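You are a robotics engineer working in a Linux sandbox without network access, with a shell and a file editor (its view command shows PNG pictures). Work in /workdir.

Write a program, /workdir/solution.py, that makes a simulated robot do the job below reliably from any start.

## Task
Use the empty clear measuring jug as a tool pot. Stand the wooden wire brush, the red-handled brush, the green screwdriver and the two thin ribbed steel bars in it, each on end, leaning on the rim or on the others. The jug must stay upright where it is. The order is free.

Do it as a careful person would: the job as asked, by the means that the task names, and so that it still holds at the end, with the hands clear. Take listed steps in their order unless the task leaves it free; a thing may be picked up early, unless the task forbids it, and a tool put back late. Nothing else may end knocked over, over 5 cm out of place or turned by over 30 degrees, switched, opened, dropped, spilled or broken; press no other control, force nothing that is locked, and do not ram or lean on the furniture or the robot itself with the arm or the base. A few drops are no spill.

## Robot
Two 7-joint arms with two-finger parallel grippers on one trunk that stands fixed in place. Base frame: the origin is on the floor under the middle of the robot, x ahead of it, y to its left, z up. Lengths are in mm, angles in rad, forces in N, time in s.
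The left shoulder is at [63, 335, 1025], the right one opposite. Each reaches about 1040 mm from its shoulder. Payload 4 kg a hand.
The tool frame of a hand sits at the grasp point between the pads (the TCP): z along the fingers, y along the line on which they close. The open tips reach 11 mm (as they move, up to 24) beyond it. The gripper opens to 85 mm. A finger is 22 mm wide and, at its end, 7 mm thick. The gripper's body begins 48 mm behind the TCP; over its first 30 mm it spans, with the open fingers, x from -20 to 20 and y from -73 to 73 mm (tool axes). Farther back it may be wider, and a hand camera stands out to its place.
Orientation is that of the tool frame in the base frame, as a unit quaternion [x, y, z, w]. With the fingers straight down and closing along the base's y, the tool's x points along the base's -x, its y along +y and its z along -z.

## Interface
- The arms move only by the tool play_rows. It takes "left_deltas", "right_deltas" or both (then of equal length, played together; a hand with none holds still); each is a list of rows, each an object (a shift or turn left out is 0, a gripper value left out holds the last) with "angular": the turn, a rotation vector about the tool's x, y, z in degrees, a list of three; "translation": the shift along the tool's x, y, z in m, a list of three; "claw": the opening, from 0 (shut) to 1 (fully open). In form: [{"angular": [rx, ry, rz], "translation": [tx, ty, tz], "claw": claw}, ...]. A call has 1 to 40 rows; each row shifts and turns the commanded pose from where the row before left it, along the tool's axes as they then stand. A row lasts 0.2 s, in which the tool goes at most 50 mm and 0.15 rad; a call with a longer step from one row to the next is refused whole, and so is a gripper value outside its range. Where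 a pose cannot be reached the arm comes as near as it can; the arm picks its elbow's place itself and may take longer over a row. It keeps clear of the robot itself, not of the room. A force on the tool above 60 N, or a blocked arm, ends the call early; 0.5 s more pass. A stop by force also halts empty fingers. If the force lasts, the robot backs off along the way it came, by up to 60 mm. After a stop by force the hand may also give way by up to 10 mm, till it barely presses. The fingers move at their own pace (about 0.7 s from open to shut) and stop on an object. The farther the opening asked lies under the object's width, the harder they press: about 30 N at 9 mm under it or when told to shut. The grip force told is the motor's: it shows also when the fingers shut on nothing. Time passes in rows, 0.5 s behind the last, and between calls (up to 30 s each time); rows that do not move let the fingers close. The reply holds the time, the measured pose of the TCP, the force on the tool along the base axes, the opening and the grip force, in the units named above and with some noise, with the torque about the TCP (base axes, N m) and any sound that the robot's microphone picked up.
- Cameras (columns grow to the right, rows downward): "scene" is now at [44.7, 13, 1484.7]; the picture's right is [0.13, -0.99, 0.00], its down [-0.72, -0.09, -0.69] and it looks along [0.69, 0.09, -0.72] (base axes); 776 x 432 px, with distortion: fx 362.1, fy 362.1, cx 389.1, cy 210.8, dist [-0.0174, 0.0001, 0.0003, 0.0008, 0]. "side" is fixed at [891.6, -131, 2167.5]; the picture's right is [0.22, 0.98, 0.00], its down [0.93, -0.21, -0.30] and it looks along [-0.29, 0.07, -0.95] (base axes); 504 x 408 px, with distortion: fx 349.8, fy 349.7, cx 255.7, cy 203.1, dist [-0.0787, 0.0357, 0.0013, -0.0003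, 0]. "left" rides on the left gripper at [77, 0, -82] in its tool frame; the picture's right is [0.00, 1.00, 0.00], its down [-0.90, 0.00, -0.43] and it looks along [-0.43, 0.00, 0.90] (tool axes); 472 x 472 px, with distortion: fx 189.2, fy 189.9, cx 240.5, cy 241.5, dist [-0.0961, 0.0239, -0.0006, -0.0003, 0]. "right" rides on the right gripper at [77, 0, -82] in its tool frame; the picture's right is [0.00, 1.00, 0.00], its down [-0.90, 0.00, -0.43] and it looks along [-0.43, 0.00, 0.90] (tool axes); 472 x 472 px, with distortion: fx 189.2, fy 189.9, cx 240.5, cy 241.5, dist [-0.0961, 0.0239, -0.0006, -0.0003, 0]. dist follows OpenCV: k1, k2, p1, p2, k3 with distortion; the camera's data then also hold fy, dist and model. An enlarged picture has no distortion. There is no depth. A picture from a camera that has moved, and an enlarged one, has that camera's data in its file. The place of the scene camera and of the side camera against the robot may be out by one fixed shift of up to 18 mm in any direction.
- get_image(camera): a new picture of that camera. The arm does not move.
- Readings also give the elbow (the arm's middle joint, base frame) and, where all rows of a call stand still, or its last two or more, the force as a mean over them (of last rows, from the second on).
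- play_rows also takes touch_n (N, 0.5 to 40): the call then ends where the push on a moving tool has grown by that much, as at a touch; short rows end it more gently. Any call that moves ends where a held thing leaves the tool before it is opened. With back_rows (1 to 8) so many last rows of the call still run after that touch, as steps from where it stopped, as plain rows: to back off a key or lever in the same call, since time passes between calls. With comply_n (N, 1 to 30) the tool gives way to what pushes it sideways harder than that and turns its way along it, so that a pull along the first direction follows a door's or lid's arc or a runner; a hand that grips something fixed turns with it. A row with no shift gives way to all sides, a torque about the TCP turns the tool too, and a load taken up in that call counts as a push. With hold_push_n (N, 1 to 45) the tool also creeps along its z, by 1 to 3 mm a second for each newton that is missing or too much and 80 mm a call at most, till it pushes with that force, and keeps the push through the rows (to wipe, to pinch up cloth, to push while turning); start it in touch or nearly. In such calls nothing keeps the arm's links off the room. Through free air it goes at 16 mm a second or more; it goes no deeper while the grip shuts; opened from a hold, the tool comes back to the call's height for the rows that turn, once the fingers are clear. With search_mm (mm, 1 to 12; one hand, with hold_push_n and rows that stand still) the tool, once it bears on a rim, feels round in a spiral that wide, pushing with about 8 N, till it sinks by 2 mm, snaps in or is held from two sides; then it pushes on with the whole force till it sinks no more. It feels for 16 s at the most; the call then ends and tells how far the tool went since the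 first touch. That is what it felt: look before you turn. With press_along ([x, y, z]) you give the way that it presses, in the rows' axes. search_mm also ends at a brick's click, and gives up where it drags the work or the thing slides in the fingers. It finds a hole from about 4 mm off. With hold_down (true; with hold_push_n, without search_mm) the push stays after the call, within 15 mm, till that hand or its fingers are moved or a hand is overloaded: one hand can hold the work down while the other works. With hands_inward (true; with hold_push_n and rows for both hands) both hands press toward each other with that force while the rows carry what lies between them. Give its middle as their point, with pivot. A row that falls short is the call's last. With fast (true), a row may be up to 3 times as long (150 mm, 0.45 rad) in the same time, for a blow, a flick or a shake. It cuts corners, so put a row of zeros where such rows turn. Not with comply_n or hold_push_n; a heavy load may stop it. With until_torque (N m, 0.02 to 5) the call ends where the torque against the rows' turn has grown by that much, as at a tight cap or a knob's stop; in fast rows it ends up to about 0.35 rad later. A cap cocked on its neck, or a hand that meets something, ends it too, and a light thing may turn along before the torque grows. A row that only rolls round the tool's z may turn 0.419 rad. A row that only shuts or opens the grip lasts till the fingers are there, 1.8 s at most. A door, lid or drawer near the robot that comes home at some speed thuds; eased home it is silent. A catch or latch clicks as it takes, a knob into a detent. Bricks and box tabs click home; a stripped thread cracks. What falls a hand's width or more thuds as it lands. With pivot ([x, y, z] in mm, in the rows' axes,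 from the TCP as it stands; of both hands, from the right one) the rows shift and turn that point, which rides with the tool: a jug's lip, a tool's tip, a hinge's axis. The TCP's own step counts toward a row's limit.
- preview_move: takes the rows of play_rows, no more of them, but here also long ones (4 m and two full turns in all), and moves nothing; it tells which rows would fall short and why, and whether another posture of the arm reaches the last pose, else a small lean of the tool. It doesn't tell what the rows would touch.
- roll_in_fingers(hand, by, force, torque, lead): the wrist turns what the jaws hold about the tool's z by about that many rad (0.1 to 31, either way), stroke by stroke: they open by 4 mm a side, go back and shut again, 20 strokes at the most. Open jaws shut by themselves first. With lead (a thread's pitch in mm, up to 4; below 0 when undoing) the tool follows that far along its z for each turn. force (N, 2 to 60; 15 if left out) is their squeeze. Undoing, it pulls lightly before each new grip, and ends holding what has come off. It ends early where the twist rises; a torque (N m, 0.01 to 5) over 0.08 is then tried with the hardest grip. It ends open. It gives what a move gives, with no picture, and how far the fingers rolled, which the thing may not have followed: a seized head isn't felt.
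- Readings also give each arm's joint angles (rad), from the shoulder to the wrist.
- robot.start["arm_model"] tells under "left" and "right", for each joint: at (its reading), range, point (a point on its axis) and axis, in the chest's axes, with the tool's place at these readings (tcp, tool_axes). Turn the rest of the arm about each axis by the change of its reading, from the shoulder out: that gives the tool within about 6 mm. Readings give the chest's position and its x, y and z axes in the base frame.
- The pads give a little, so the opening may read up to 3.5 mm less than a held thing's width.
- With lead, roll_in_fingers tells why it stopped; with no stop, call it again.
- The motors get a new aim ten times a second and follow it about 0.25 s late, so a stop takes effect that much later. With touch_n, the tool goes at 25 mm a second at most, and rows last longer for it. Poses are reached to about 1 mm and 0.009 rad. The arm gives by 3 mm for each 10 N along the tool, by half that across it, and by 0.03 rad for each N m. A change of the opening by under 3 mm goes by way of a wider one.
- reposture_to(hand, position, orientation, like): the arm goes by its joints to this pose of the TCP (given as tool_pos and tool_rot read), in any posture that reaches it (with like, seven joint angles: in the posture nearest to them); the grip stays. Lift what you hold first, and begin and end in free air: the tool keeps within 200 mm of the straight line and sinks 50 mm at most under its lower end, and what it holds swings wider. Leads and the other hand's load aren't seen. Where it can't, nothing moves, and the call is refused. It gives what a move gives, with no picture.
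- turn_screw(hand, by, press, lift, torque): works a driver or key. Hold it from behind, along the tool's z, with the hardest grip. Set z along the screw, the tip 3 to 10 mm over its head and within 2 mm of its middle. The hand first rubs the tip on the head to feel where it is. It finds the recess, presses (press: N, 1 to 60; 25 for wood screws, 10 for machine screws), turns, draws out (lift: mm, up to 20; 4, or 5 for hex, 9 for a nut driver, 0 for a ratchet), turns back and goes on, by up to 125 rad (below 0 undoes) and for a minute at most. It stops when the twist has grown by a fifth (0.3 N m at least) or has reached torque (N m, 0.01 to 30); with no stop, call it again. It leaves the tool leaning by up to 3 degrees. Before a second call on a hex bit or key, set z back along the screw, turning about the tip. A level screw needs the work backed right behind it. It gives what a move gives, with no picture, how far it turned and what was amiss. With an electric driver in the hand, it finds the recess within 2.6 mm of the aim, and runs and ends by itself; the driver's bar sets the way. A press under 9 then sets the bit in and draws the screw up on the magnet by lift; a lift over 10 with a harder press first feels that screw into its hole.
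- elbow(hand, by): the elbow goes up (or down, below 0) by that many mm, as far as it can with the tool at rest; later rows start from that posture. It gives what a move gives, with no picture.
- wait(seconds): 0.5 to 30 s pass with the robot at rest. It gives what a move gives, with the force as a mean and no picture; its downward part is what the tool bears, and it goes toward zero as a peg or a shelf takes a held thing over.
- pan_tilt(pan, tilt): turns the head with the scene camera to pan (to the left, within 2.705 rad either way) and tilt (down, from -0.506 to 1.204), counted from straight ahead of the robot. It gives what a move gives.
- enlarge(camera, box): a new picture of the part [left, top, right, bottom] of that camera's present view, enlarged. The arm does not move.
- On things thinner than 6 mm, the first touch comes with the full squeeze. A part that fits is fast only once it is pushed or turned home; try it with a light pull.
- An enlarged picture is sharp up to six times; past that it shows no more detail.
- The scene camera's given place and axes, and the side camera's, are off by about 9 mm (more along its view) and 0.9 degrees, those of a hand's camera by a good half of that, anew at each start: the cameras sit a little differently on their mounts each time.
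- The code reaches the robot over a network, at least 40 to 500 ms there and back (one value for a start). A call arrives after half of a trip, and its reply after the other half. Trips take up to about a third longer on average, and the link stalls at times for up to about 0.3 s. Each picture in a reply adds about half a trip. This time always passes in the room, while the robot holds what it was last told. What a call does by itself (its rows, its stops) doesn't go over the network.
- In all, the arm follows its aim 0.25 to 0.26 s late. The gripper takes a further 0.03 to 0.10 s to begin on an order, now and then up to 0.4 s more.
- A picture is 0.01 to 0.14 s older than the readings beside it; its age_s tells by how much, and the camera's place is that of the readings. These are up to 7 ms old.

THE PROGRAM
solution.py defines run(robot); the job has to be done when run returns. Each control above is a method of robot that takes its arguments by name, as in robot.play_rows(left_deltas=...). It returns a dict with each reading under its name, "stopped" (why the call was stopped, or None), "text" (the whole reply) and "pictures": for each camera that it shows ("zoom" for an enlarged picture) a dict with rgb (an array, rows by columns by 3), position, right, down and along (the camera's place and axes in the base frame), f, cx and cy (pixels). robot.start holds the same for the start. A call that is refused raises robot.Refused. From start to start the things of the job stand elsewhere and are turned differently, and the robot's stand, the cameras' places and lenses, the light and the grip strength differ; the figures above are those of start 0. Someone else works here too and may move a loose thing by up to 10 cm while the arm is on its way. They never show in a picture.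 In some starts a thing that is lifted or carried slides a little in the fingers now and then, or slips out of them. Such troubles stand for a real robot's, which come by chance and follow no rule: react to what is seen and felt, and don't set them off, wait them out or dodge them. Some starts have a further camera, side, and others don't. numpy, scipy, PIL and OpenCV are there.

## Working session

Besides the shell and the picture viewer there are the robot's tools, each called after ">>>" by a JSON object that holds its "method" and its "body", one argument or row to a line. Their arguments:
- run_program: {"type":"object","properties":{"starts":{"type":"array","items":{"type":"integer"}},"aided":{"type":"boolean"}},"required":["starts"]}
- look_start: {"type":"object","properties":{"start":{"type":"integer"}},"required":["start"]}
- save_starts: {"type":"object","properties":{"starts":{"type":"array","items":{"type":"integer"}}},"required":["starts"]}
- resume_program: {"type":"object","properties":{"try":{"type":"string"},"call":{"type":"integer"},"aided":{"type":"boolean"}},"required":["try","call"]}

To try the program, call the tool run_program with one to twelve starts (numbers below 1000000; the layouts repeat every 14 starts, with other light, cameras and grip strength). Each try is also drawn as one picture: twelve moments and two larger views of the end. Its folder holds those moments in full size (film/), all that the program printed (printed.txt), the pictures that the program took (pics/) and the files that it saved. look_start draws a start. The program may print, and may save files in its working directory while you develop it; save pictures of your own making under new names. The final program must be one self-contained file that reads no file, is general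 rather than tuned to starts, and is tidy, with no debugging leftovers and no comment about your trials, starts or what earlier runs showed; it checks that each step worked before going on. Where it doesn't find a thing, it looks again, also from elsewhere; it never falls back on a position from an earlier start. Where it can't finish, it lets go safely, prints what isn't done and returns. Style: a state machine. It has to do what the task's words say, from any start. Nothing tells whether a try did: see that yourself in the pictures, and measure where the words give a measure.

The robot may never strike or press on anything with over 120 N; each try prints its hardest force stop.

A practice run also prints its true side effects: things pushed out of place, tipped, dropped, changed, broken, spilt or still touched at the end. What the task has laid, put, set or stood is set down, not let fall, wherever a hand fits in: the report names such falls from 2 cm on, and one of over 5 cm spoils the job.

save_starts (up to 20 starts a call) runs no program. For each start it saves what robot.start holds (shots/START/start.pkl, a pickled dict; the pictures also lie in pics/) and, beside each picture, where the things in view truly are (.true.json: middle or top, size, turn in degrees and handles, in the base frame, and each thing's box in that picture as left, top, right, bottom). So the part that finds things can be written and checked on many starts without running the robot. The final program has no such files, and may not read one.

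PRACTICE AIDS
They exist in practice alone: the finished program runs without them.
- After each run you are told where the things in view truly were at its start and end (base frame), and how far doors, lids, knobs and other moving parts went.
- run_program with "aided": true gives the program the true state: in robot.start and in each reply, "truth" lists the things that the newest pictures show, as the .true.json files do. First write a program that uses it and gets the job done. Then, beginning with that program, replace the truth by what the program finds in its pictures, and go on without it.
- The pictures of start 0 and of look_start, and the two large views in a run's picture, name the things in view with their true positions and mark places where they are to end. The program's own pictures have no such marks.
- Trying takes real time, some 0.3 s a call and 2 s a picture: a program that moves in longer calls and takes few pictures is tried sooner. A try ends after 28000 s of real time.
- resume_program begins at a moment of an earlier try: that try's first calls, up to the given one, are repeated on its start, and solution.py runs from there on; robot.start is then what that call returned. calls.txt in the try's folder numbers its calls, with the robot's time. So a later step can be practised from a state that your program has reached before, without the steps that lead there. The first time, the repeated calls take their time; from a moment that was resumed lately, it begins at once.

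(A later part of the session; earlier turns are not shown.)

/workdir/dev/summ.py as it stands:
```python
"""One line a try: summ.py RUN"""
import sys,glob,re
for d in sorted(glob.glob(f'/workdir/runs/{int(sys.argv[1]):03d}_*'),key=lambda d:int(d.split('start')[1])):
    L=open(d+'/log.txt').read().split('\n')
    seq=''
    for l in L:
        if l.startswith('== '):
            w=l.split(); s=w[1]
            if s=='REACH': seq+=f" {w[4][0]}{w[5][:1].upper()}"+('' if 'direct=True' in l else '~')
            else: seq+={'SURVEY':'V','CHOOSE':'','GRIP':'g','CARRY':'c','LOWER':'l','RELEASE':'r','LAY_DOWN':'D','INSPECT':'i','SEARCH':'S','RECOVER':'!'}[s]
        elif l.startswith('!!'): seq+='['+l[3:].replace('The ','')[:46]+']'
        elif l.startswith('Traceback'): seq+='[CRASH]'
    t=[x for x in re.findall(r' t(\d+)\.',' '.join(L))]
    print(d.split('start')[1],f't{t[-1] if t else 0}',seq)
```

>>> {"method": "run_program", "body": {
  "starts": [42,43,44,45,46,47,48],
  "aided": true
}}

```text
start 42: the program ran to its end; ended at 467 s after 224 calls; force stops 0; side effects: none; picture: runs/021_start42/film.png
truly, at the start (base frame, mm): wire brush middle [728.0, -376.0, 920.0], turned 155.0 degrees; measuring jug middle [716.0, 77.0, 972.0], turned 2.0 degrees; grease brush middle [573.0, 475.0, 908.0], turned -80.0 degrees; cross screwdriver middle [817.0, 412.0, 915.0], turned 173.0 degrees; ribbed cross bar middle [649.0, -255.0, 904.0], turned 178.0 degrees; ribbed cross bar middle [603.0, -165.0, 904.0], turned 10.0 degrees
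truly, at the end (base frame, mm): wire brush middle [682.0, 46.0, 1036.0], turned -123.0 degrees; measuring jug middle [716.0, 77.0, 972.0], turned 2.0 degrees; grease brush middle [687.0, 111.0, 1012.0], turned 130.0 degrees; cross screwdriver middle [722.0, 66.0, 1003.0], turned 149.0 degrees; ribbed cross bar middle [649.0, 87.0, 1027.0], turned 163.0 degrees; ribbed cross bar middle [651.0, 67.0, 1022.0], turned -149.0 degrees; spattered gas nozzle middle [848.0, -140.0, 1022.0], turned 0.0 degrees; rebar offcut middle [735.0, 560.0, 912.0], turned -93.0 degrees; rebar offcut middle [757.0, 560.0, 912.0], turned -91.0 degrees; offcut tin middle [768.0, 560.0, 925.0], turned -90.0 degrees; steel test coupon middle [628.0, -500.0, 905.0], turned -80.0 degrees; rebar offcut middle [779.0, 560.0, 912.0], turned -89.0 degrees; bending pin middle [848.0, 170.0, 965.0], turned 0.0 degrees; left workbench drawer middle [695.0, 404.0, 778.0], slid to 0.0 (shut 0.0, open 415.0); rebar offcut middle [801.0, 560.0, 912.0], turned -87.0 degrees; steel test coupon middle [718.0, -500.0, 905.0], turned -97.0 degrees
truly, parts that move: left workbench drawer slides from 0 (shut) to 415 (open) mm: 0 at the start, 0 to 0 on the way, 0 at the end; vice jaw slides from 0 (shut) to 80 (open) mm: -0 at the start, -0 to -0 on the way, -0 at the end; vice screw bar turns from 0 (shut) to 200 (open) degrees: -0 at the start, -0 to -0 on the way, -0 at the end; parts scale tare button slides from 0 (shut) to 2 (open) mm: -0 at the start, -0 to -0 on the way, -0 at the end; right workbench drawer slides from 0 (shut) to 415 (open) mm: 0 at the start, 0 to 0 on the way, 0 at the end
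All five tools stand in the jug.

start 43: the program ran to its end; ended at 582 s after 230 calls; force stops 0; side effects: none; picture: runs/021_start43/film.png
truly, at the start (base frame, mm): wire brush middle [657.0, -339.0, 920.0], turned -161.0 degrees; measuring jug middle [572.0, 6.0, 972.0], turned 140.0 degrees; grease brush middle [616.0, 473.0, 908.0], turned 102.0 degrees; cross screwdriver middle [810.0, 248.0, 915.0], turned 4.0 degrees; ribbed cross bar middle [697.0, -234.0, 904.0], turned 168.0 degrees; ribbed cross bar middle [656.0, -158.0, 904.0], turned 170.0 degrees
truly, at the end (base frame, mm): wire brush middle [566.0, -32.0, 1034.0], turned -114.0 degrees; measuring jug middle [571.0, 7.0, 972.0], turned 141.0 degrees; grease brush middle [569.0, 34.0, 1013.0], turned 129.0 degrees; cross screwdriver middle [606.0, -15.0, 1001.0], turned 134.0 degrees; ribbed cross bar middle [608.0, -45.0, 1024.0], turned -48.0 degrees; ribbed cross bar middle [559.0, -15.0, 1009.0], turned -150.0 degrees; steel test coupon middle [628.0, -500.0, 905.0], turned -80.0 degrees
truly, parts that move: left workbench drawer slides from 0 (shut) to 415 (open) mm: 0 at the start, 0 to 0 on the way, 0 at the end; vice jaw slides from 0 (shut) to 80 (open) mm: -0 at the start, -0 to -0 on the way, -0 at the end; vice screw bar turns from 0 (shut) to 200 (open) degrees: -0 at the start, -0 to -0 on the way, -0 at the end; parts scale tare button slides from 0 (shut) to 2 (open) mm: -0 at the start, -0 to -0 on the way, -0 at the end; right workbench drawer slides from 0 (shut) to 415 (open) mm: 0 at the start, 0 to 0 on the way, 0 at the end; bench grinder switch turns from -7 (shut) to 7 (open) degrees: -7 at the start, -7 to -7 on the way, -7 at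 the end
All five tools stand in the jug.

start 44: the program ran to its end; ended at 591 s after 239 calls; force stops 0; side effects: none; picture: runs/021_start44/film.png
truly, at the start (base frame, mm): wire brush middle [589.0, -485.0, 920.0], turned -79.0 degrees; measuring jug middle [713.0, 125.0, 972.0], turned 170.0 degrees; grease brush middle [681.0, 442.0, 908.0], turned -62.0 degrees; cross screwdriver middle [710.0, 276.0, 915.0], turned 165.0 degrees; ribbed cross bar middle [754.0, -309.0, 904.0], turned 121.0 degrees; ribbed cross bar middle [677.0, -109.0, 904.0], turned 175.0 degrees
truly, at the end (base frame, mm): wire brush middle [702.0, 93.0, 1038.0], turned -128.0 degrees; measuring jug middle [712.0, 124.0, 972.0], turned 170.0 degrees; grease brush middle [709.0, 155.0, 1012.0], turned 118.0 degrees; cross screwdriver middle [744.0, 100.0, 1004.0], turned 136.0 degrees; ribbed cross bar middle [677.0, 108.0, 1029.0], turned -153.0 degrees; ribbed cross bar middle [700.0, 129.0, 1009.0], turned 177.0 degrees; spattered gas nozzle middle [898.0, -140.0, 1022.0], turned 0.0 degrees; rebar offcut middle [785.0, 560.0, 912.0], turned -93.0 degrees; rebar offcut middle [807.0, 560.0, 912.0], turned -91.0 degrees; offcut tin middle [818.0, 560.0, 925.0], turned -90.0 degrees; rebar offcut middle [829.0, 560.0, 912.0], turned -89.0 degrees; vice jaw middle [558.0, 760.0, 970.0], slid to -0.0 (shut 0.0, open 80.0); rebar offcut middle [851.0, 560.0, 912.0], turned -87.0 degrees; left workbench drawer middle [745.0, 404.0, 778.0], slid to 0.0 (shut 0.0, open 415.0); vice screw bar middle [483.0, 760.0, 946.0], turned to -0.0 degrees (shut 0.0, open 200.0); bending pin middle [898.0, 170.0, 965.0], turned 0.0 degrees
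truly, parts that move: left workbench drawer slides from 0 (shut) to 415 (open) mm: 0 at the start, 0 to 0 on the way, 0 at the end; vice jaw slides from 0 (shut) to 80 (open) mm: -0 at the start, -0 to -0 on the way, -0 at the end; vice screw bar turns from 0 (shut) to 200 (open) degrees: -0 at the start, -0 to -0 on the way, -0 at the end; parts scale tare button slides from 0 (shut) to 2 (open) mm: -0 at the start, -0 to -0 on the way, -0 at the end; right workbench drawer slides from 0 (shut) to 415 (open) mm: 0 at the start, 0 to 0 on the way, 0 at the end; bench grinder switch turns from -7 (shut) to 7 (open) degrees: -7 at the start, -7 to -7 on the way, -7 at the end
All five tools stand in the jug.

start 45: the program ran to its end; ended at 510 s after 222 calls; force stops 0; side effects: none; picture: runs/021_start45/film.png
truly, at the start (base frame, mm): wire brush middle [669.0, -465.0, 920.0], turned -178.0 degrees; measuring jug middle [696.0, 44.0, 972.0], turned 35.0 degrees; grease brush middle [694.0, 316.0, 908.0], turned 84.0 degrees; cross screwdriver middle [813.0, 310.0, 915.0], turned 93.0 degrees; ribbed cross bar middle [721.0, -390.0, 904.0], turned -177.0 degrees; ribbed cross bar middle [668.0, -114.0, 904.0], turned -163.0 degrees
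truly, at the end (base frame, mm): wire brush middle [666.0, 7.0, 1032.0], turned -110.0 degrees; measuring jug middle [696.0, 44.0, 972.0], turned 35.0 degrees; grease brush middle [661.0, 69.0, 1014.0], turned 138.0 degrees; cross screwdriver middle [710.0, 50.0, 1004.0], turned 153.0 degrees; ribbed cross bar middle [710.0, 3.0, 1020.0], turned -70.0 degrees; ribbed cross bar middle [639.0, 7.0, 1020.0], turned -126.0 degrees; spattered gas nozzle middle [898.0, -190.0, 1022.0], turned 0.0 degrees; rebar offcut middle [785.0, 510.0, 912.0], turned -93.0 degrees; rebar offcut middle [807.0, 510.0, 912.0], turned -91.0 degrees; steel test coupon middle [678.0, -550.0, 905.0], turned -80.0 degrees; offcut tin middle [818.0, 510.0, 925.0], turned -90.0 degrees; left workbench drawer middle [745.0, 354.0, 778.0], slid to 0.0 (shut 0.0, open 415.0); vice jaw middle [558.0, 710.0, 970.0], slid to -0.0 (shut 0.0, open 80.0); rebar offcut middle [829.0, 510.0, 912.0], turned -89.0 degrees
truly, parts that move: left workbench drawer slides from 0 (shut) to 415 (open) mm: 0 at the start, 0 to 0 on the way, 0 at the end; vice jaw slides from 0 (shut) to 80 (open) mm: -0 at the start, -0 to -0 on the way, -0 at the end; vice screw bar turns from 0 (shut) to 200 (open) degrees: -0 at the start, -0 to -0 on the way, -0 at the end; right workbench drawer slides from 0 (shut) to 415 (open) mm: 0 at the start, 0 to 0 on the way, 0 at the end; parts scale tare button slides from 0 (shut) to 2 (open) mm: -0 at the start, -0 to -0 on the way, -0 at the end; bench grinder switch turns from -7 (shut) to 7 (open) degrees: -7 at the start, -7 to -7 on the way, -7 at the end
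All five tools stand in the jug.

start 46: the program ran to its end; ended at 522 s after 220 calls; force stops 0; side effects: none; picture: runs/021_start46/film.png
truly, at the start (base frame, mm): wire brush middle [651.0, -405.0, 920.0], turned 165.0 degrees; measuring jug middle [785.0, -27.0, 972.0], turned -101.0 degrees; grease brush middle [682.0, 349.0, 908.0], turned -23.0 degrees; cross screwdriver middle [605.0, 8.0, 915.0], turned -101.0 degrees; ribbed cross bar middle [638.0, -271.0, 904.0], turned 170.0 degrees; ribbed cross bar middle [680.0, 3.0, 904.0], turned -94.0 degrees
truly, at the end (base frame, mm): wire brush middle [775.0, -34.0, 1027.0], turned -127.0 degrees; measuring jug middle [785.0, -27.0, 972.0], turned -101.0 degrees; grease brush middle [766.0, 20.0, 1013.0], turned 128.0 degrees; cross screwdriver middle [799.0, -18.0, 995.0], turned 92.0 degrees; ribbed cross bar middle [741.0, -23.0, 1026.0], turned 18.0 degrees; ribbed cross bar middle [805.0, 25.0, 1009.0], turned -79.0 degrees; spattered gas nozzle middle [898.0, -190.0, 1022.0], turned 0.0 degrees; bending pin middle [898.0, 120.0, 965.0], turned 0.0 degrees; steel test coupon middle [678.0, -550.0, 905.0], turned -80.0 degrees; rebar offcut middle [785.0, 510.0, 912.0], turned -93.0 degrees; steel test coupon middle [768.0, -550.0, 905.0], turned -97.0 degrees; rebar offcut middle [807.0, 510.0, 912.0], turned -91.0 degrees; offcut tin middle [818.0, 510.0, 925.0], turned -90.0 degrees; left workbench drawer middle [745.0, 354.0, 778.0], slid to 0.0 (shut 0.0, open 415.0); rebar offcut middle [829.0, 510.0, 912.0], turned -89.0 degrees; bending pin middle [898.0, 20.0, 965.0], turned 0.0 degrees
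truly, parts that move: left workbench drawer slides from 0 (shut) to 415 (open) mm: 0 at the start, 0 to 0 on the way, 0 at the end; vice jaw slides from 0 (shut) to 80 (open) mm: -0 at the start, -0 to -0 on the way, -0 at the end; vice screw bar turns from 0 (shut) to 200 (open) degrees: -0 at the start, -0 to -0 on the way, -0 at the end; right workbench drawer slides from 0 (shut) to 415 (open) mm: 0 at the start, 0 to 0 on the way, 0 at the end; parts scale tare button slides from 0 (shut) to 2 (open) mm: -0 at the start, -0 to -0 on the way, -0 at the end
The green screwdriver isn't where it was.
All five tools stand in the jug.

start 47: the program ran to its end; ended at 602 s after 299 calls; force stops 0; side effects: none; picture: runs/021_start47/film.png
truly, at the start (base frame, mm): wire brush middle [665.0, -380.0, 920.0], turned -2.0 degrees; measuring jug middle [663.0, 1.0, 972.0], turned 124.0 degrees; grease brush middle [584.0, 255.0, 908.0], turned 94.0 degrees; cross screwdriver middle [821.0, 279.0, 915.0], turned 137.0 degrees; ribbed cross bar middle [738.0, -168.0, 904.0], turned 168.0 degrees; ribbed cross bar middle [700.0, -120.0, 904.0], turned 0.0 degrees
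truly, at the end (base frame, mm): wire brush middle [660.0, -31.0, 1027.0], turned -121.0 degrees; measuring jug middle [660.0, 4.0, 972.0], turned 128.0 degrees; grease brush middle [646.0, 24.0, 1013.0], turned 146.0 degrees; cross screwdriver middle [694.0, -13.0, 995.0], turned 104.0 degrees; ribbed cross bar middle [682.0, -48.0, 1019.0], turned -72.0 degrees; ribbed cross bar middle [635.0, -36.0, 1022.0], turned -118.0 degrees; steel test coupon middle [678.0, -500.0, 905.0], turned -80.0 degrees; steel test coupon middle [768.0, -500.0, 905.0], turned -97.0 degrees; spattered gas nozzle middle [898.0, -140.0, 1022.0], turned 0.0 degrees; bending pin middle [898.0, 170.0, 965.0], turned 0.0 degrees
truly, parts that move: left workbench drawer slides from 0 (shut) to 415 (open) mm: 0 at the start, 0 to 0 on the way, 0 at the end; vice jaw slides from 0 (shut) to 80 (open) mm: -0 at the start, -0 to -0 on the way, -0 at the end; vice screw bar turns from 0 (shut) to 200 (open) degrees: -0 at the start, -0 to -0 on the way, -0 at the end; parts scale tare button slides from 0 (shut) to 2 (open) mm: -0 at the start, -0 to -0 on the way, -0 at the end; right workbench drawer slides from 0 (shut) to 415 (open) mm: 0 at the start, 0 to 0 on the way, 0 at the end; bench grinder switch turns from -7 (shut) to 7 (open) degrees: -7 at the start, -7 to -7 on the way, -7 at the end; bench grinder wheels turns from 0 (shut) to 180 (open) degrees: 0 at the start, 0 to 0 on the way, 0 at the end
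All five tools stand in the jug.

start 48: the program ran to its end; ended at 493 s after 231 calls; force stops 0; side effects: none; picture: runs/021_start48/film.png
truly, at the start (base frame, mm): wire brush middle [652.0, -175.0, 920.0], turned 176.0 degrees; measuring jug middle [729.0, 6.0, 972.0], turned -4.0 degrees; grease brush middle [717.0, 319.0, 908.0], turned -18.0 degrees; cross screwdriver middle [553.0, 224.0, 915.0], turned 80.0 degrees; ribbed cross bar middle [625.0, -370.0, 904.0], turned 153.0 degrees; ribbed cross bar middle [650.0, -120.0, 904.0], turned 0.0 degrees
truly, at the end (base frame, mm): wire brush middle [703.0, -14.0, 1026.0], turned -127.0 degrees; measuring jug middle [729.0, 6.0, 972.0], turned -3.0 degrees; grease brush middle [693.0, 38.0, 1012.0], turned 131.0 degrees; cross screwdriver middle [735.0, 7.0, 997.0], turned 104.0 degrees; ribbed cross bar middle [717.0, -38.0, 1024.0], turned -83.0 degrees; ribbed cross bar middle [654.0, 10.0, 1027.0], turned -16.0 degrees; steel test coupon middle [628.0, -500.0, 905.0], turned -80.0 degrees; spattered gas nozzle middle [848.0, -140.0, 1022.0], turned 0.0 degrees; bending pin middle [848.0, 170.0, 965.0], turned 0.0 degrees; steel test coupon middle [718.0, -500.0, 905.0], turned -97.0 degrees; bending pin middle [848.0, 70.0, 965.0], turned 0.0 degrees; rebar offcut middle [735.0, 560.0, 912.0], turned -93.0 degrees; left workbench drawer middle [695.0, 404.0, 778.0], slid to 0.0 (shut 0.0, open 415.0); rebar offcut middle [757.0, 560.0, 912.0], turned -91.0 degrees; right workbench drawer middle [695.0, -404.0, 778.0], slid to 0.0 (shut 0.0, open 415.0); offcut tin middle [768.0, 560.0, 925.0], turned -90.0 degrees
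truly, parts that move: left workbench drawer slides from 0 (shut) to 415 (open) mm: 0 at the start, 0 to 0 on the way, 0 at the end; vice jaw slides from 0 (shut) to 80 (open) mm: -0 at the start, -0 to -0 on the way, -0 at the end; vice screw bar turns from 0 (shut) to 200 (open) degrees: -0 at the start, -0 to -0 on the way, -0 at the end; parts scale tare button slides from 0 (shut) to 2 (open) mm: -0 at the start, -0 to -0 on the way, -0 at the end; right workbench drawer slides from 0 (shut) to 415 (open) mm: 0 at the start, 0 to 0 on the way, 0 at the end
All five tools stand in the jug.
```

```bash
cd /workdir/dev; python summ.py 021; python endv.py 021; cat endv.py
```

```text
42 t466 V lG~gD lGgclri lRgclri rWgclri rSgclri rSgclri[All five tools stand in the jug.]
43 t580 V rS~gD lGgclri lRgclri rWgclri rSgclri rSgclri[All five tools stand in the jug.]
44 t589 V lG~gD lGgclri lRgclri rWgclri rSgclri rSgclri[All five tools stand in the jug.]
45 t509 V lGgclri lRgclri rWgclri rSgclri rSgclri[All five tools stand in the jug.]
46 t520 V lG[green screwdriver isn't where it was.] lGgclri lRgclri rWgclri rSgclri lSgclri[All five tools stand in the jug.]
47 t601 V rS~gD rS~gD lG~gD lGgclri lRgclri rW~gD rWgclri rSgclri rSgclri[All five tools stand in the jug.]
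48 t492 V lGgclri lR~gD lRgclri rWgclri rSgclri rSgclri[All five tools stand in the jug.]
"""endv.py RUN: the last three enlarged pictures of each try, one row a try."""
import sys,glob,cv2,numpy as np
rows=[]
for d in sorted(glob.glob(f'/workdir/runs/{sys.argv[1]}*')):
    if sys.argv[2:] and d.split('start')[-1] not in sys.argv[2:]: continue
    fs=sorted(glob.glob(d+'/pics/*zoom*.png')+glob.glob(d+'/pics/*zoom*.jpg'))[-3:]
    ims=[]
    for f in fs:
        im=cv2.imread(f); h,w=im.shape[:2]; m=min(h,w); ims.append(cv2.resize(im[(h-m)//2:(h+m)//2,(w-m)//2:(w+m)//2],(300,300),interpolation=cv2.INTER_AREA))
    r=np.hstack(ims); cv2.putText(r,d.split('/')[-1],(4,18),0,.6,(0,255,255),2); rows.append(r)
if len(rows)>3:
    rows+=[rows[0]*0]*(len(rows)%2); rows=[np.hstack(rows[i:i+2]) for i in range(0,len(rows),2)]
cv2.imwrite('/workdir/pics/a.png',np.vstack(rows))
```

View /workdir/pics/a.png

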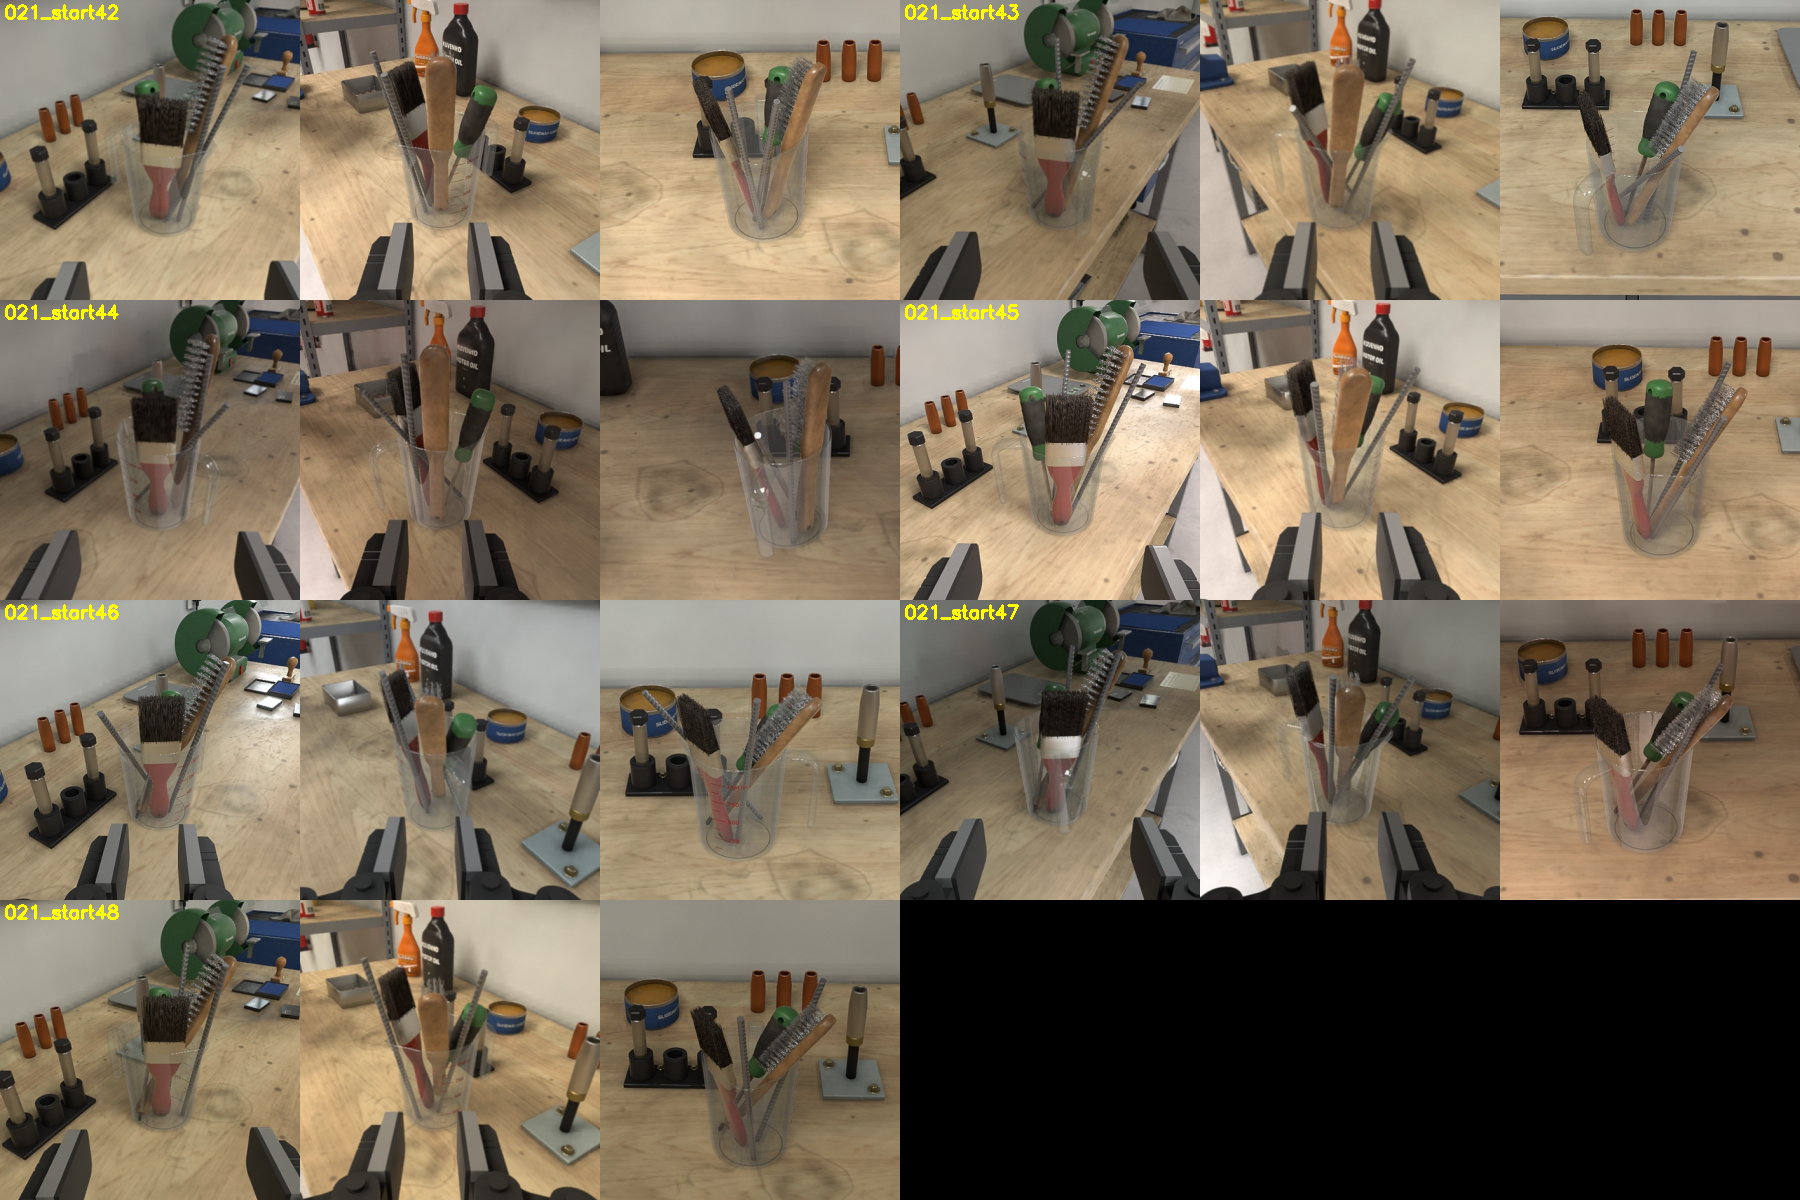

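>>> {"method": "run_program", "body": {
  "starts": [49,50,51,52,53,54,55],
  "aided": true
}}

```text
start 49: the program ran to its end; ended at 546 s after 253 calls; force stops 0; side effects: none; picture: runs/022_start49/film.png
truly, at the start (base frame, mm): wire brush middle [722.0, -362.0, 920.0], turned 166.0 degrees; measuring jug middle [694.0, 84.0, 972.0], turned 95.0 degrees; grease brush middle [651.0, 369.0, 908.0], turned 77.0 degrees; cross screwdriver middle [869.0, 280.0, 915.0], turned 52.0 degrees; ribbed cross bar middle [672.0, -232.0, 904.0], turned 10.0 degrees; ribbed cross bar middle [641.0, -107.0, 904.0], turned 14.0 degrees
truly, at the end (base frame, mm): wire brush middle [669.0, 41.0, 1038.0], turned -141.0 degrees; measuring jug middle [693.0, 83.0, 972.0], turned 95.0 degrees; grease brush middle [687.0, 105.0, 1012.0], turned 122.0 degrees; cross screwdriver middle [713.0, 46.0, 1005.0], turned 141.0 degrees; ribbed cross bar middle [668.0, 69.0, 1009.0], turned -11.0 degrees; ribbed cross bar middle [696.0, 23.0, 1014.0], turned 100.0 degrees; rebar offcut middle [785.0, 510.0, 912.0], turned -93.0 degrees; spattered gas nozzle middle [898.0, -190.0, 1022.0], turned 0.0 degrees; rebar offcut middle [807.0, 510.0, 912.0], turned -91.0 degrees; offcut tin middle [818.0, 510.0, 925.0], turned -90.0 degrees; vice jaw middle [558.0, 710.0, 970.0], slid to -0.0 (shut 0.0, open 80.0); rebar offcut middle [829.0, 510.0, 912.0], turned -89.0 degrees; vice screw bar middle [483.0, 710.0, 946.0], turned to -0.0 degrees (shut 0.0, open 200.0); left workbench drawer middle [745.0, 354.0, 778.0], slid to 0.0 (shut 0.0, open 415.0); rebar offcut middle [851.0, 510.0, 912.0], turned -87.0 degrees
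truly, parts that move: left workbench drawer slides from 0 (shut) to 415 (open) mm: 0 at the start, 0 to 0 on the way, 0 at the end; vice jaw slides from 0 (shut) to 80 (open) mm: -0 at the start, -0 to -0 on the way, -0 at the end; vice screw bar turns from 0 (shut) to 200 (open) degrees: -0 at the start, -0 to -0 on the way, -0 at the end; right workbench drawer slides from 0 (shut) to 415 (open) mm: 0 at the start, 0 to 0 on the way, 0 at the end; parts scale tare button slides from 0 (shut) to 2 (open) mm: -0 at the start, -0 to -0 on the way, -0 at the end
The wire brush slipped out of the fingers.
All five tools stand in the jug.

start 50: the program ran to its end; ended at 516 s after 244 calls; force stops 0; side effects: none; picture: runs/022_start50/film.png
truly, at the start (base frame, mm): wire brush middle [750.0, -414.0, 920.0], turned 171.0 degrees; measuring jug middle [744.0, -7.0, 972.0], turned 81.0 degrees; grease brush middle [842.0, 309.0, 908.0], turned 169.0 degrees; cross screwdriver middle [703.0, 151.0, 915.0], turned -13.0 degrees; ribbed cross bar middle [832.0, -258.0, 904.0], turned 170.0 degrees; ribbed cross bar middle [656.0, -147.0, 904.0], turned -172.0 degrees
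truly, at the end (base frame, mm): wire brush middle [733.0, -44.0, 1025.0], turned -133.0 degrees; measuring jug middle [743.0, -5.0, 972.0], turned 83.0 degrees; grease brush middle [718.0, 12.0, 1013.0], turned 142.0 degrees; cross screwdriver middle [761.0, -23.0, 997.0], turned 97.0 degrees; ribbed cross bar middle [707.0, -21.0, 1014.0], turned 177.0 degrees; ribbed cross bar middle [735.0, -65.0, 1015.0], turned -96.0 degrees; spattered gas nozzle middle [898.0, -190.0, 1022.0], turned 0.0 degrees; steel test coupon middle [678.0, -550.0, 905.0], turned -80.0 degrees; bending pin middle [898.0, 120.0, 965.0], turned 0.0 degrees; steel test coupon middle [768.0, -550.0, 905.0], turned -97.0 degrees; rebar offcut middle [785.0, 510.0, 912.0], turned -93.0 degrees; left workbench drawer middle [745.0, 354.0, 778.0], slid to 0.0 (shut 0.0, open 415.0); rebar offcut middle [807.0, 510.0, 912.0], turned -91.0 degrees; offcut tin middle [818.0, 510.0, 925.0], turned -90.0 degrees; rebar offcut middle [829.0, 510.0, 912.0], turned -89.0 degrees; bending pin middle [898.0, 20.0, 965.0], turned 0.0 degrees
truly, parts that move: left workbench drawer slides from 0 (shut) to 415 (open) mm: 0 at the start, 0 to 0 on the way, 0 at the end; vice jaw slides from 0 (shut) to 80 (open) mm: -0 at the start, -0 to -0 on the way, -0 at the end; vice screw bar turns from 0 (shut) to 200 (open) degrees: -0 at the start, -0 to -0 on the way, -0 at the end; right workbench drawer slides from 0 (shut) to 415 (open) mm: 0 at the start, 0 to 0 on the way, 0 at the end; parts scale tare button slides from 0 (shut) to 2 (open) mm: -0 at the start, -0 to -0 on the way, -0 at the end
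The green screwdriver isn't where it was.
All five tools stand in the jug.

start 51: the program ran to its end; ended at 629 s after 287 calls; force stops 0; side effects: none; picture: runs/022_start51/film.png
truly, at the start (base frame, mm): wire brush middle [807.0, -369.0, 920.0], turned 30.0 degrees; measuring jug middle [785.0, 50.0, 972.0], turned 0.0 degrees; grease brush middle [703.0, 457.0, 908.0], turned 48.0 degrees; cross screwdriver middle [725.0, 196.0, 915.0], turned -26.0 degrees; ribbed cross bar middle [651.0, -184.0, 904.0], turned 86.0 degrees; ribbed cross bar middle [816.0, -140.0, 904.0], turned -149.0 degrees
truly, at the end (base frame, mm): wire brush middle [759.0, 30.0, 1025.0], turned -134.0 degrees; measuring jug middle [785.0, 50.0, 972.0], turned 0.0 degrees; grease brush middle [755.0, 88.0, 1013.0], turned 142.0 degrees; cross screwdriver middle [789.0, 49.0, 997.0], turned 103.0 degrees; ribbed cross bar middle [732.0, 49.0, 1009.0], turned -2.0 degrees; ribbed cross bar middle [769.0, 6.0, 1022.0], turned -87.0 degrees; spattered gas nozzle middle [948.0, -140.0, 1022.0], turned 0.0 degrees; steel test coupon middle [728.0, -500.0, 905.0], turned -80.0 degrees; rebar offcut middle [835.0, 560.0, 912.0], turned -93.0 degrees; bending pin middle [948.0, 170.0, 965.0], turned 0.0 degrees; rebar offcut middle [857.0, 560.0, 912.0], turned -91.0 degrees; left workbench drawer middle [795.0, 404.0, 778.0], slid to 0.0 (shut 0.0, open 415.0); steel test coupon middle [818.0, -500.0, 905.0], turned -97.0 degrees; offcut tin middle [868.0, 560.0, 925.0], turned -90.0 degrees; rebar offcut middle [879.0, 560.0, 912.0], turned -89.0 degrees
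truly, parts that move: left workbench drawer slides from 0 (shut) to 415 (open) mm: 0 at the start, 0 to 0 on the way, 0 at the end; vice jaw slides from 0 (shut) to 80 (open) mm: -0 at the start, -0 to -0 on the way, -0 at the end; vice screw bar turns from 0 (shut) to 200 (open) degrees: -0 at the start, -0 to -0 on the way, -0 at the end; parts scale tare button slides from 0 (shut) to 2 (open) mm: -0 at the start, -0 to -0 on the way, -0 at the end; right workbench drawer slides from 0 (shut) to 415 (open) mm: 0 at the start, 0 to 0 on the way, 0 at the end; bench grinder switch turns from -7 (shut) to 7 (open) degrees: -7 at the start, -7 to -7 on the way, -7 at the end; bench grinder wheels turns from 0 (shut) to 180 (open) degrees: 0 at the start, 0 to 0 on the way, 0 at the end
All five tools stand in the jug.

start 52: the program ran to its end; ended at 641 s after 272 calls; force stops 0; side effects: none; picture: runs/022_start52/film.png
truly, at the start (base frame, mm): wire brush middle [759.0, -321.0, 920.0], turned 176.0 degrees; measuring jug middle [621.0, -118.0, 972.0], turned -14.0 degrees; grease brush middle [840.0, 321.0, 908.0], turned 9.0 degrees; cross screwdriver middle [626.0, 169.0, 915.0], turned 5.0 degrees; ribbed cross bar middle [749.0, -418.0, 904.0], turned 8.0 degrees; ribbed cross bar middle [727.0, -264.0, 904.0], turned -179.0 degrees
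truly, at the end (base frame, mm): wire brush middle [590.0, -147.0, 1036.0], turned -106.0 degrees; measuring jug middle [621.0, -118.0, 972.0], turned -14.0 degrees; grease brush middle [587.0, -81.0, 1012.0], turned 123.0 degrees; cross screwdriver middle [633.0, -120.0, 1004.0], turned 159.0 degrees; ribbed cross bar middle [577.0, -112.0, 1008.0], turned 15.0 degrees; ribbed cross bar middle [637.0, -149.0, 1024.0], turned 145.0 degrees; steel test coupon middle [678.0, -500.0, 905.0], turned -80.0 degrees; steel test coupon middle [768.0, -500.0, 905.0], turned -97.0 degrees; bending pin middle [898.0, 170.0, 965.0], turned 0.0 degrees
truly, parts that move: left workbench drawer slides from 0 (shut) to 415 (open) mm: 0 at the start, 0 to 0 on the way, 0 at the end; vice jaw slides from 0 (shut) to 80 (open) mm: -0 at the start, -0 to -0 on the way, -0 at the end; vice screw bar turns from 0 (shut) to 200 (open) degrees: -0 at the start, -0 to -0 on the way, -0 at the end; parts scale tare button slides from 0 (shut) to 2 (open) mm: -0 at the start, -0 to -0 on the way, -0 at the end; right workbench drawer slides from 0 (shut) to 415 (open) mm: 0 at the start, 0 to 0 on the way, 0 at the end; bench grinder switch turns from -7 (shut) to 7 (open) degrees: -7 at the start, -7 to -7 on the way, -7 at the end; bench grinder wheels turns from 0 (shut) to 180 (open) degrees: 0 at the start, 0 to 0 on the way, 0 at the end
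All five tools stand in the jug.

start 53: the program ran to its end; ended at 548 s after 266 calls; force stops 0; side effects: none; picture: runs/022_start53/film.png
truly, at the start (base frame, mm): wire brush middle [736.0, -381.0, 920.0], turned 169.0 degrees; measuring jug middle [680.0, 149.0, 972.0], turned 146.0 degrees; grease brush middle [706.0, 553.0, 908.0], turned -101.0 degrees; cross screwdriver middle [837.0, 354.0, 915.0], turned 156.0 degrees; ribbed cross bar middle [728.0, -235.0, 904.0], turned 14.0 degrees; ribbed cross bar middle [729.0, 14.0, 904.0], turned -4.0 degrees
truly, at the end (base frame, mm): wire brush middle [676.0, 111.0, 1035.0], turned -116.0 degrees; measuring jug middle [679.0, 149.0, 972.0], turned 147.0 degrees; grease brush middle [683.0, 178.0, 1013.0], turned 102.0 degrees; cross screwdriver middle [718.0, 123.0, 1000.0], turned 144.0 degrees; ribbed cross bar middle [641.0, 152.0, 1029.0], turned -23.0 degrees; ribbed cross bar middle [664.0, 139.0, 1009.0], turned 16.0 degrees; rebar offcut middle [785.0, 560.0, 912.0], turned -93.0 degrees; vice jaw middle [558.0, 760.0, 970.0], slid to -0.0 (shut 0.0, open 80.0); rebar offcut middle [807.0, 560.0, 912.0], turned -91.0 degrees; spattered gas nozzle middle [898.0, -140.0, 1022.0], turned 0.0 degrees; vice screw bar middle [483.0, 760.0, 946.0], turned to -0.0 degrees (shut 0.0, open 200.0); offcut tin middle [818.0, 560.0, 925.0], turned -90.0 degrees; rebar offcut middle [829.0, 560.0, 912.0], turned -89.0 degrees; rebar offcut middle [851.0, 560.0, 912.0], turned -87.0 degrees; left workbench drawer middle [745.0, 404.0, 778.0], slid to 0.0 (shut 0.0, open 415.0)
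truly, parts that move: left workbench drawer slides from 0 (shut) to 415 (open) mm: 0 at the start, 0 to 0 on the way, 0 at the end; vice jaw slides from 0 (shut) to 80 (open) mm: -0 at the start, -0 to -0 on the way, -0 at the end; vice screw bar turns from 0 (shut) to 200 (open) degrees: -0 at the start, -0 to -0 on the way, -0 at the end; parts scale tare button slides from 0 (shut) to 2 (open) mm: -0 at the start, -0 to -0 on the way, -0 at the end; right workbench drawer slides from 0 (shut) to 415 (open) mm: 0 at the start, 0 to 0 on the way, 0 at the end
All five tools stand in the jug.

start 54: the program ran to its end; ended at 896 s after 377 calls; force stops 0; side effects: none; picture: runs/022_start54/film.png
truly, at the start (base frame, mm): wire brush middle [783.0, -401.0, 920.0], turned 1.0 degrees; measuring jug middle [750.0, 54.0, 972.0], turned 68.0 degrees; grease brush middle [861.0, 424.0, 908.0], turned -176.0 degrees; cross screwdriver middle [907.0, 257.0, 915.0], turned 174.0 degrees; ribbed cross bar middle [751.0, -329.0, 904.0], turned 169.0 degrees; ribbed cross bar middle [635.0, -67.0, 904.0], turned -85.0 degrees
truly, at the end (base frame, mm): wire brush middle [719.0, -3.0, 1037.0], turned -120.0 degrees; measuring jug middle [752.0, 46.0, 972.0], turned 60.0 degrees; grease brush middle [757.0, 62.0, 1007.0], turned 110.0 degrees; cross screwdriver middle [761.0, 12.0, 1004.0], turned 127.0 degrees; ribbed cross bar middle [701.0, 59.0, 1028.0], turned 151.0 degrees; ribbed cross bar middle [740.0, 6.0, 1009.0], turned -84.0 degrees; steel test coupon middle [728.0, -500.0, 905.0], turned -80.0 degrees; spattered gas nozzle middle [948.0, -140.0, 1022.0], turned 0.0 degrees; rebar offcut middle [835.0, 560.0, 912.0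], turned -93.0 degrees; steel test coupon middle [818.0, -500.0, 905.0], turned -97.0 degrees; bending pin middle [948.0, 170.0, 965.0], turned 0.0 degrees; left workbench drawer middle [795.0, 404.0, 778.0], slid to 0.0 (shut 0.0, open 415.0); rebar offcut middle [857.0, 560.0, 912.0], turned -91.0 degrees
truly, parts that move: left workbench drawer slides from 0 (shut) to 415 (open) mm: 0 at the start, 0 to 0 on the way, 0 at the end; vice jaw slides from 0 (shut) to 80 (open) mm: -0 at the start, -0 to -0 on the way, -0 at the end; vice screw bar turns from 0 (shut) to 200 (open) degrees: -0 at the start, -0 to -0 on the way, -0 at the end; right workbench drawer slides from 0 (shut) to 415 (open) mm: 0 at the start, 0 to 0 on the way, 0 at the end; parts scale tare button slides from 0 (shut) to 2 (open) mm: -0 at the start, -0 to -0 on the way, -0 at the end; bench grinder switch turns from -7 (shut) to 7 (open) degrees: -7 at the start, -7 to -7 on the way, -7 at the end; bench grinder wheels turns from 0 (shut) to 180 (open) degrees: 0 at the start, 0 to 0 on the way, 0 at the end
The green screwdriver slipped out of the fingers.
A move was cut short: stopped (left hand): the held thing left the tool; the commanded pose is now the measured one
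The red-handled brush didn't reach the jug's floor.
The red-handled brush didn't reach the jug's floor.
The wire brush slipped out of the fingers.
All five tools stand in the jug.

start 55: the program ran to its end; ended at 722 s after 341 calls; force stops 0; side effects: none; picture: runs/022_start55/film.png
truly, at the start (base frame, mm): wire brush middle [701.0, -440.0, 920.0], turned 19.0 degrees; measuring jug middle [620.0, 19.0, 972.0], turned 101.0 degrees; grease brush middle [629.0, 487.0, 908.0], turned -9.0 degrees; cross screwdriver middle [921.0, 260.0, 915.0], turned -63.0 degrees; ribbed cross bar middle [660.0, -231.0, 904.0], turned 150.0 degrees; ribbed cross bar middle [734.0, -126.0, 904.0], turned -173.0 degrees
truly, at the end (base frame, mm): wire brush middle [613.0, -18.0, 1027.0], turned -120.0 degrees; measuring jug middle [618.0, 21.0, 972.0], turned 103.0 degrees; grease brush middle [602.0, 34.0, 1013.0], turned 179.0 degrees; cross screwdriver middle [637.0, 2.0, 994.0], turned 101.0 degrees; ribbed cross bar middle [588.0, -9.0, 1014.0], turned -112.0 degrees; ribbed cross bar middle [660.0, -8.0, 1016.0], turned -69.0 degrees; steel test coupon middle [678.0, -550.0, 905.0], turned -80.0 degrees
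truly, parts that move: left workbench drawer slides from 0 (shut) to 415 (open) mm: 0 at the start, 0 to 0 on the way, 0 at the end; vice jaw slides from 0 (shut) to 80 (open) mm: -0 at the start, -0 to -0 on the way, -0 at the end; vice screw bar turns from 0 (shut) to 200 (open) degrees: -0 at the start, -0 to -0 on the way, -0 at the end; right workbench drawer slides from 0 (shut) to 415 (open) mm: 0 at the start, 0 to 0 on the way, 0 at the end; parts scale tare button slides from 0 (shut) to 2 (open) mm: -0 at the start, -0 to -0 on the way, -0 at the end; bench grinder switch turns from -7 (shut) to 7 (open) degrees: -7 at the start, -7 to -7 on the way, -7 at the end; bench grinder wheels turns from 0 (shut) to 180 (open) degrees: 0 at the start, 0 to 0 on the way, 0 at the end
The green screwdriver slipped out of the fingers.
The green screwdriver slipped out of the fingers.
All five tools stand in the jug.
```

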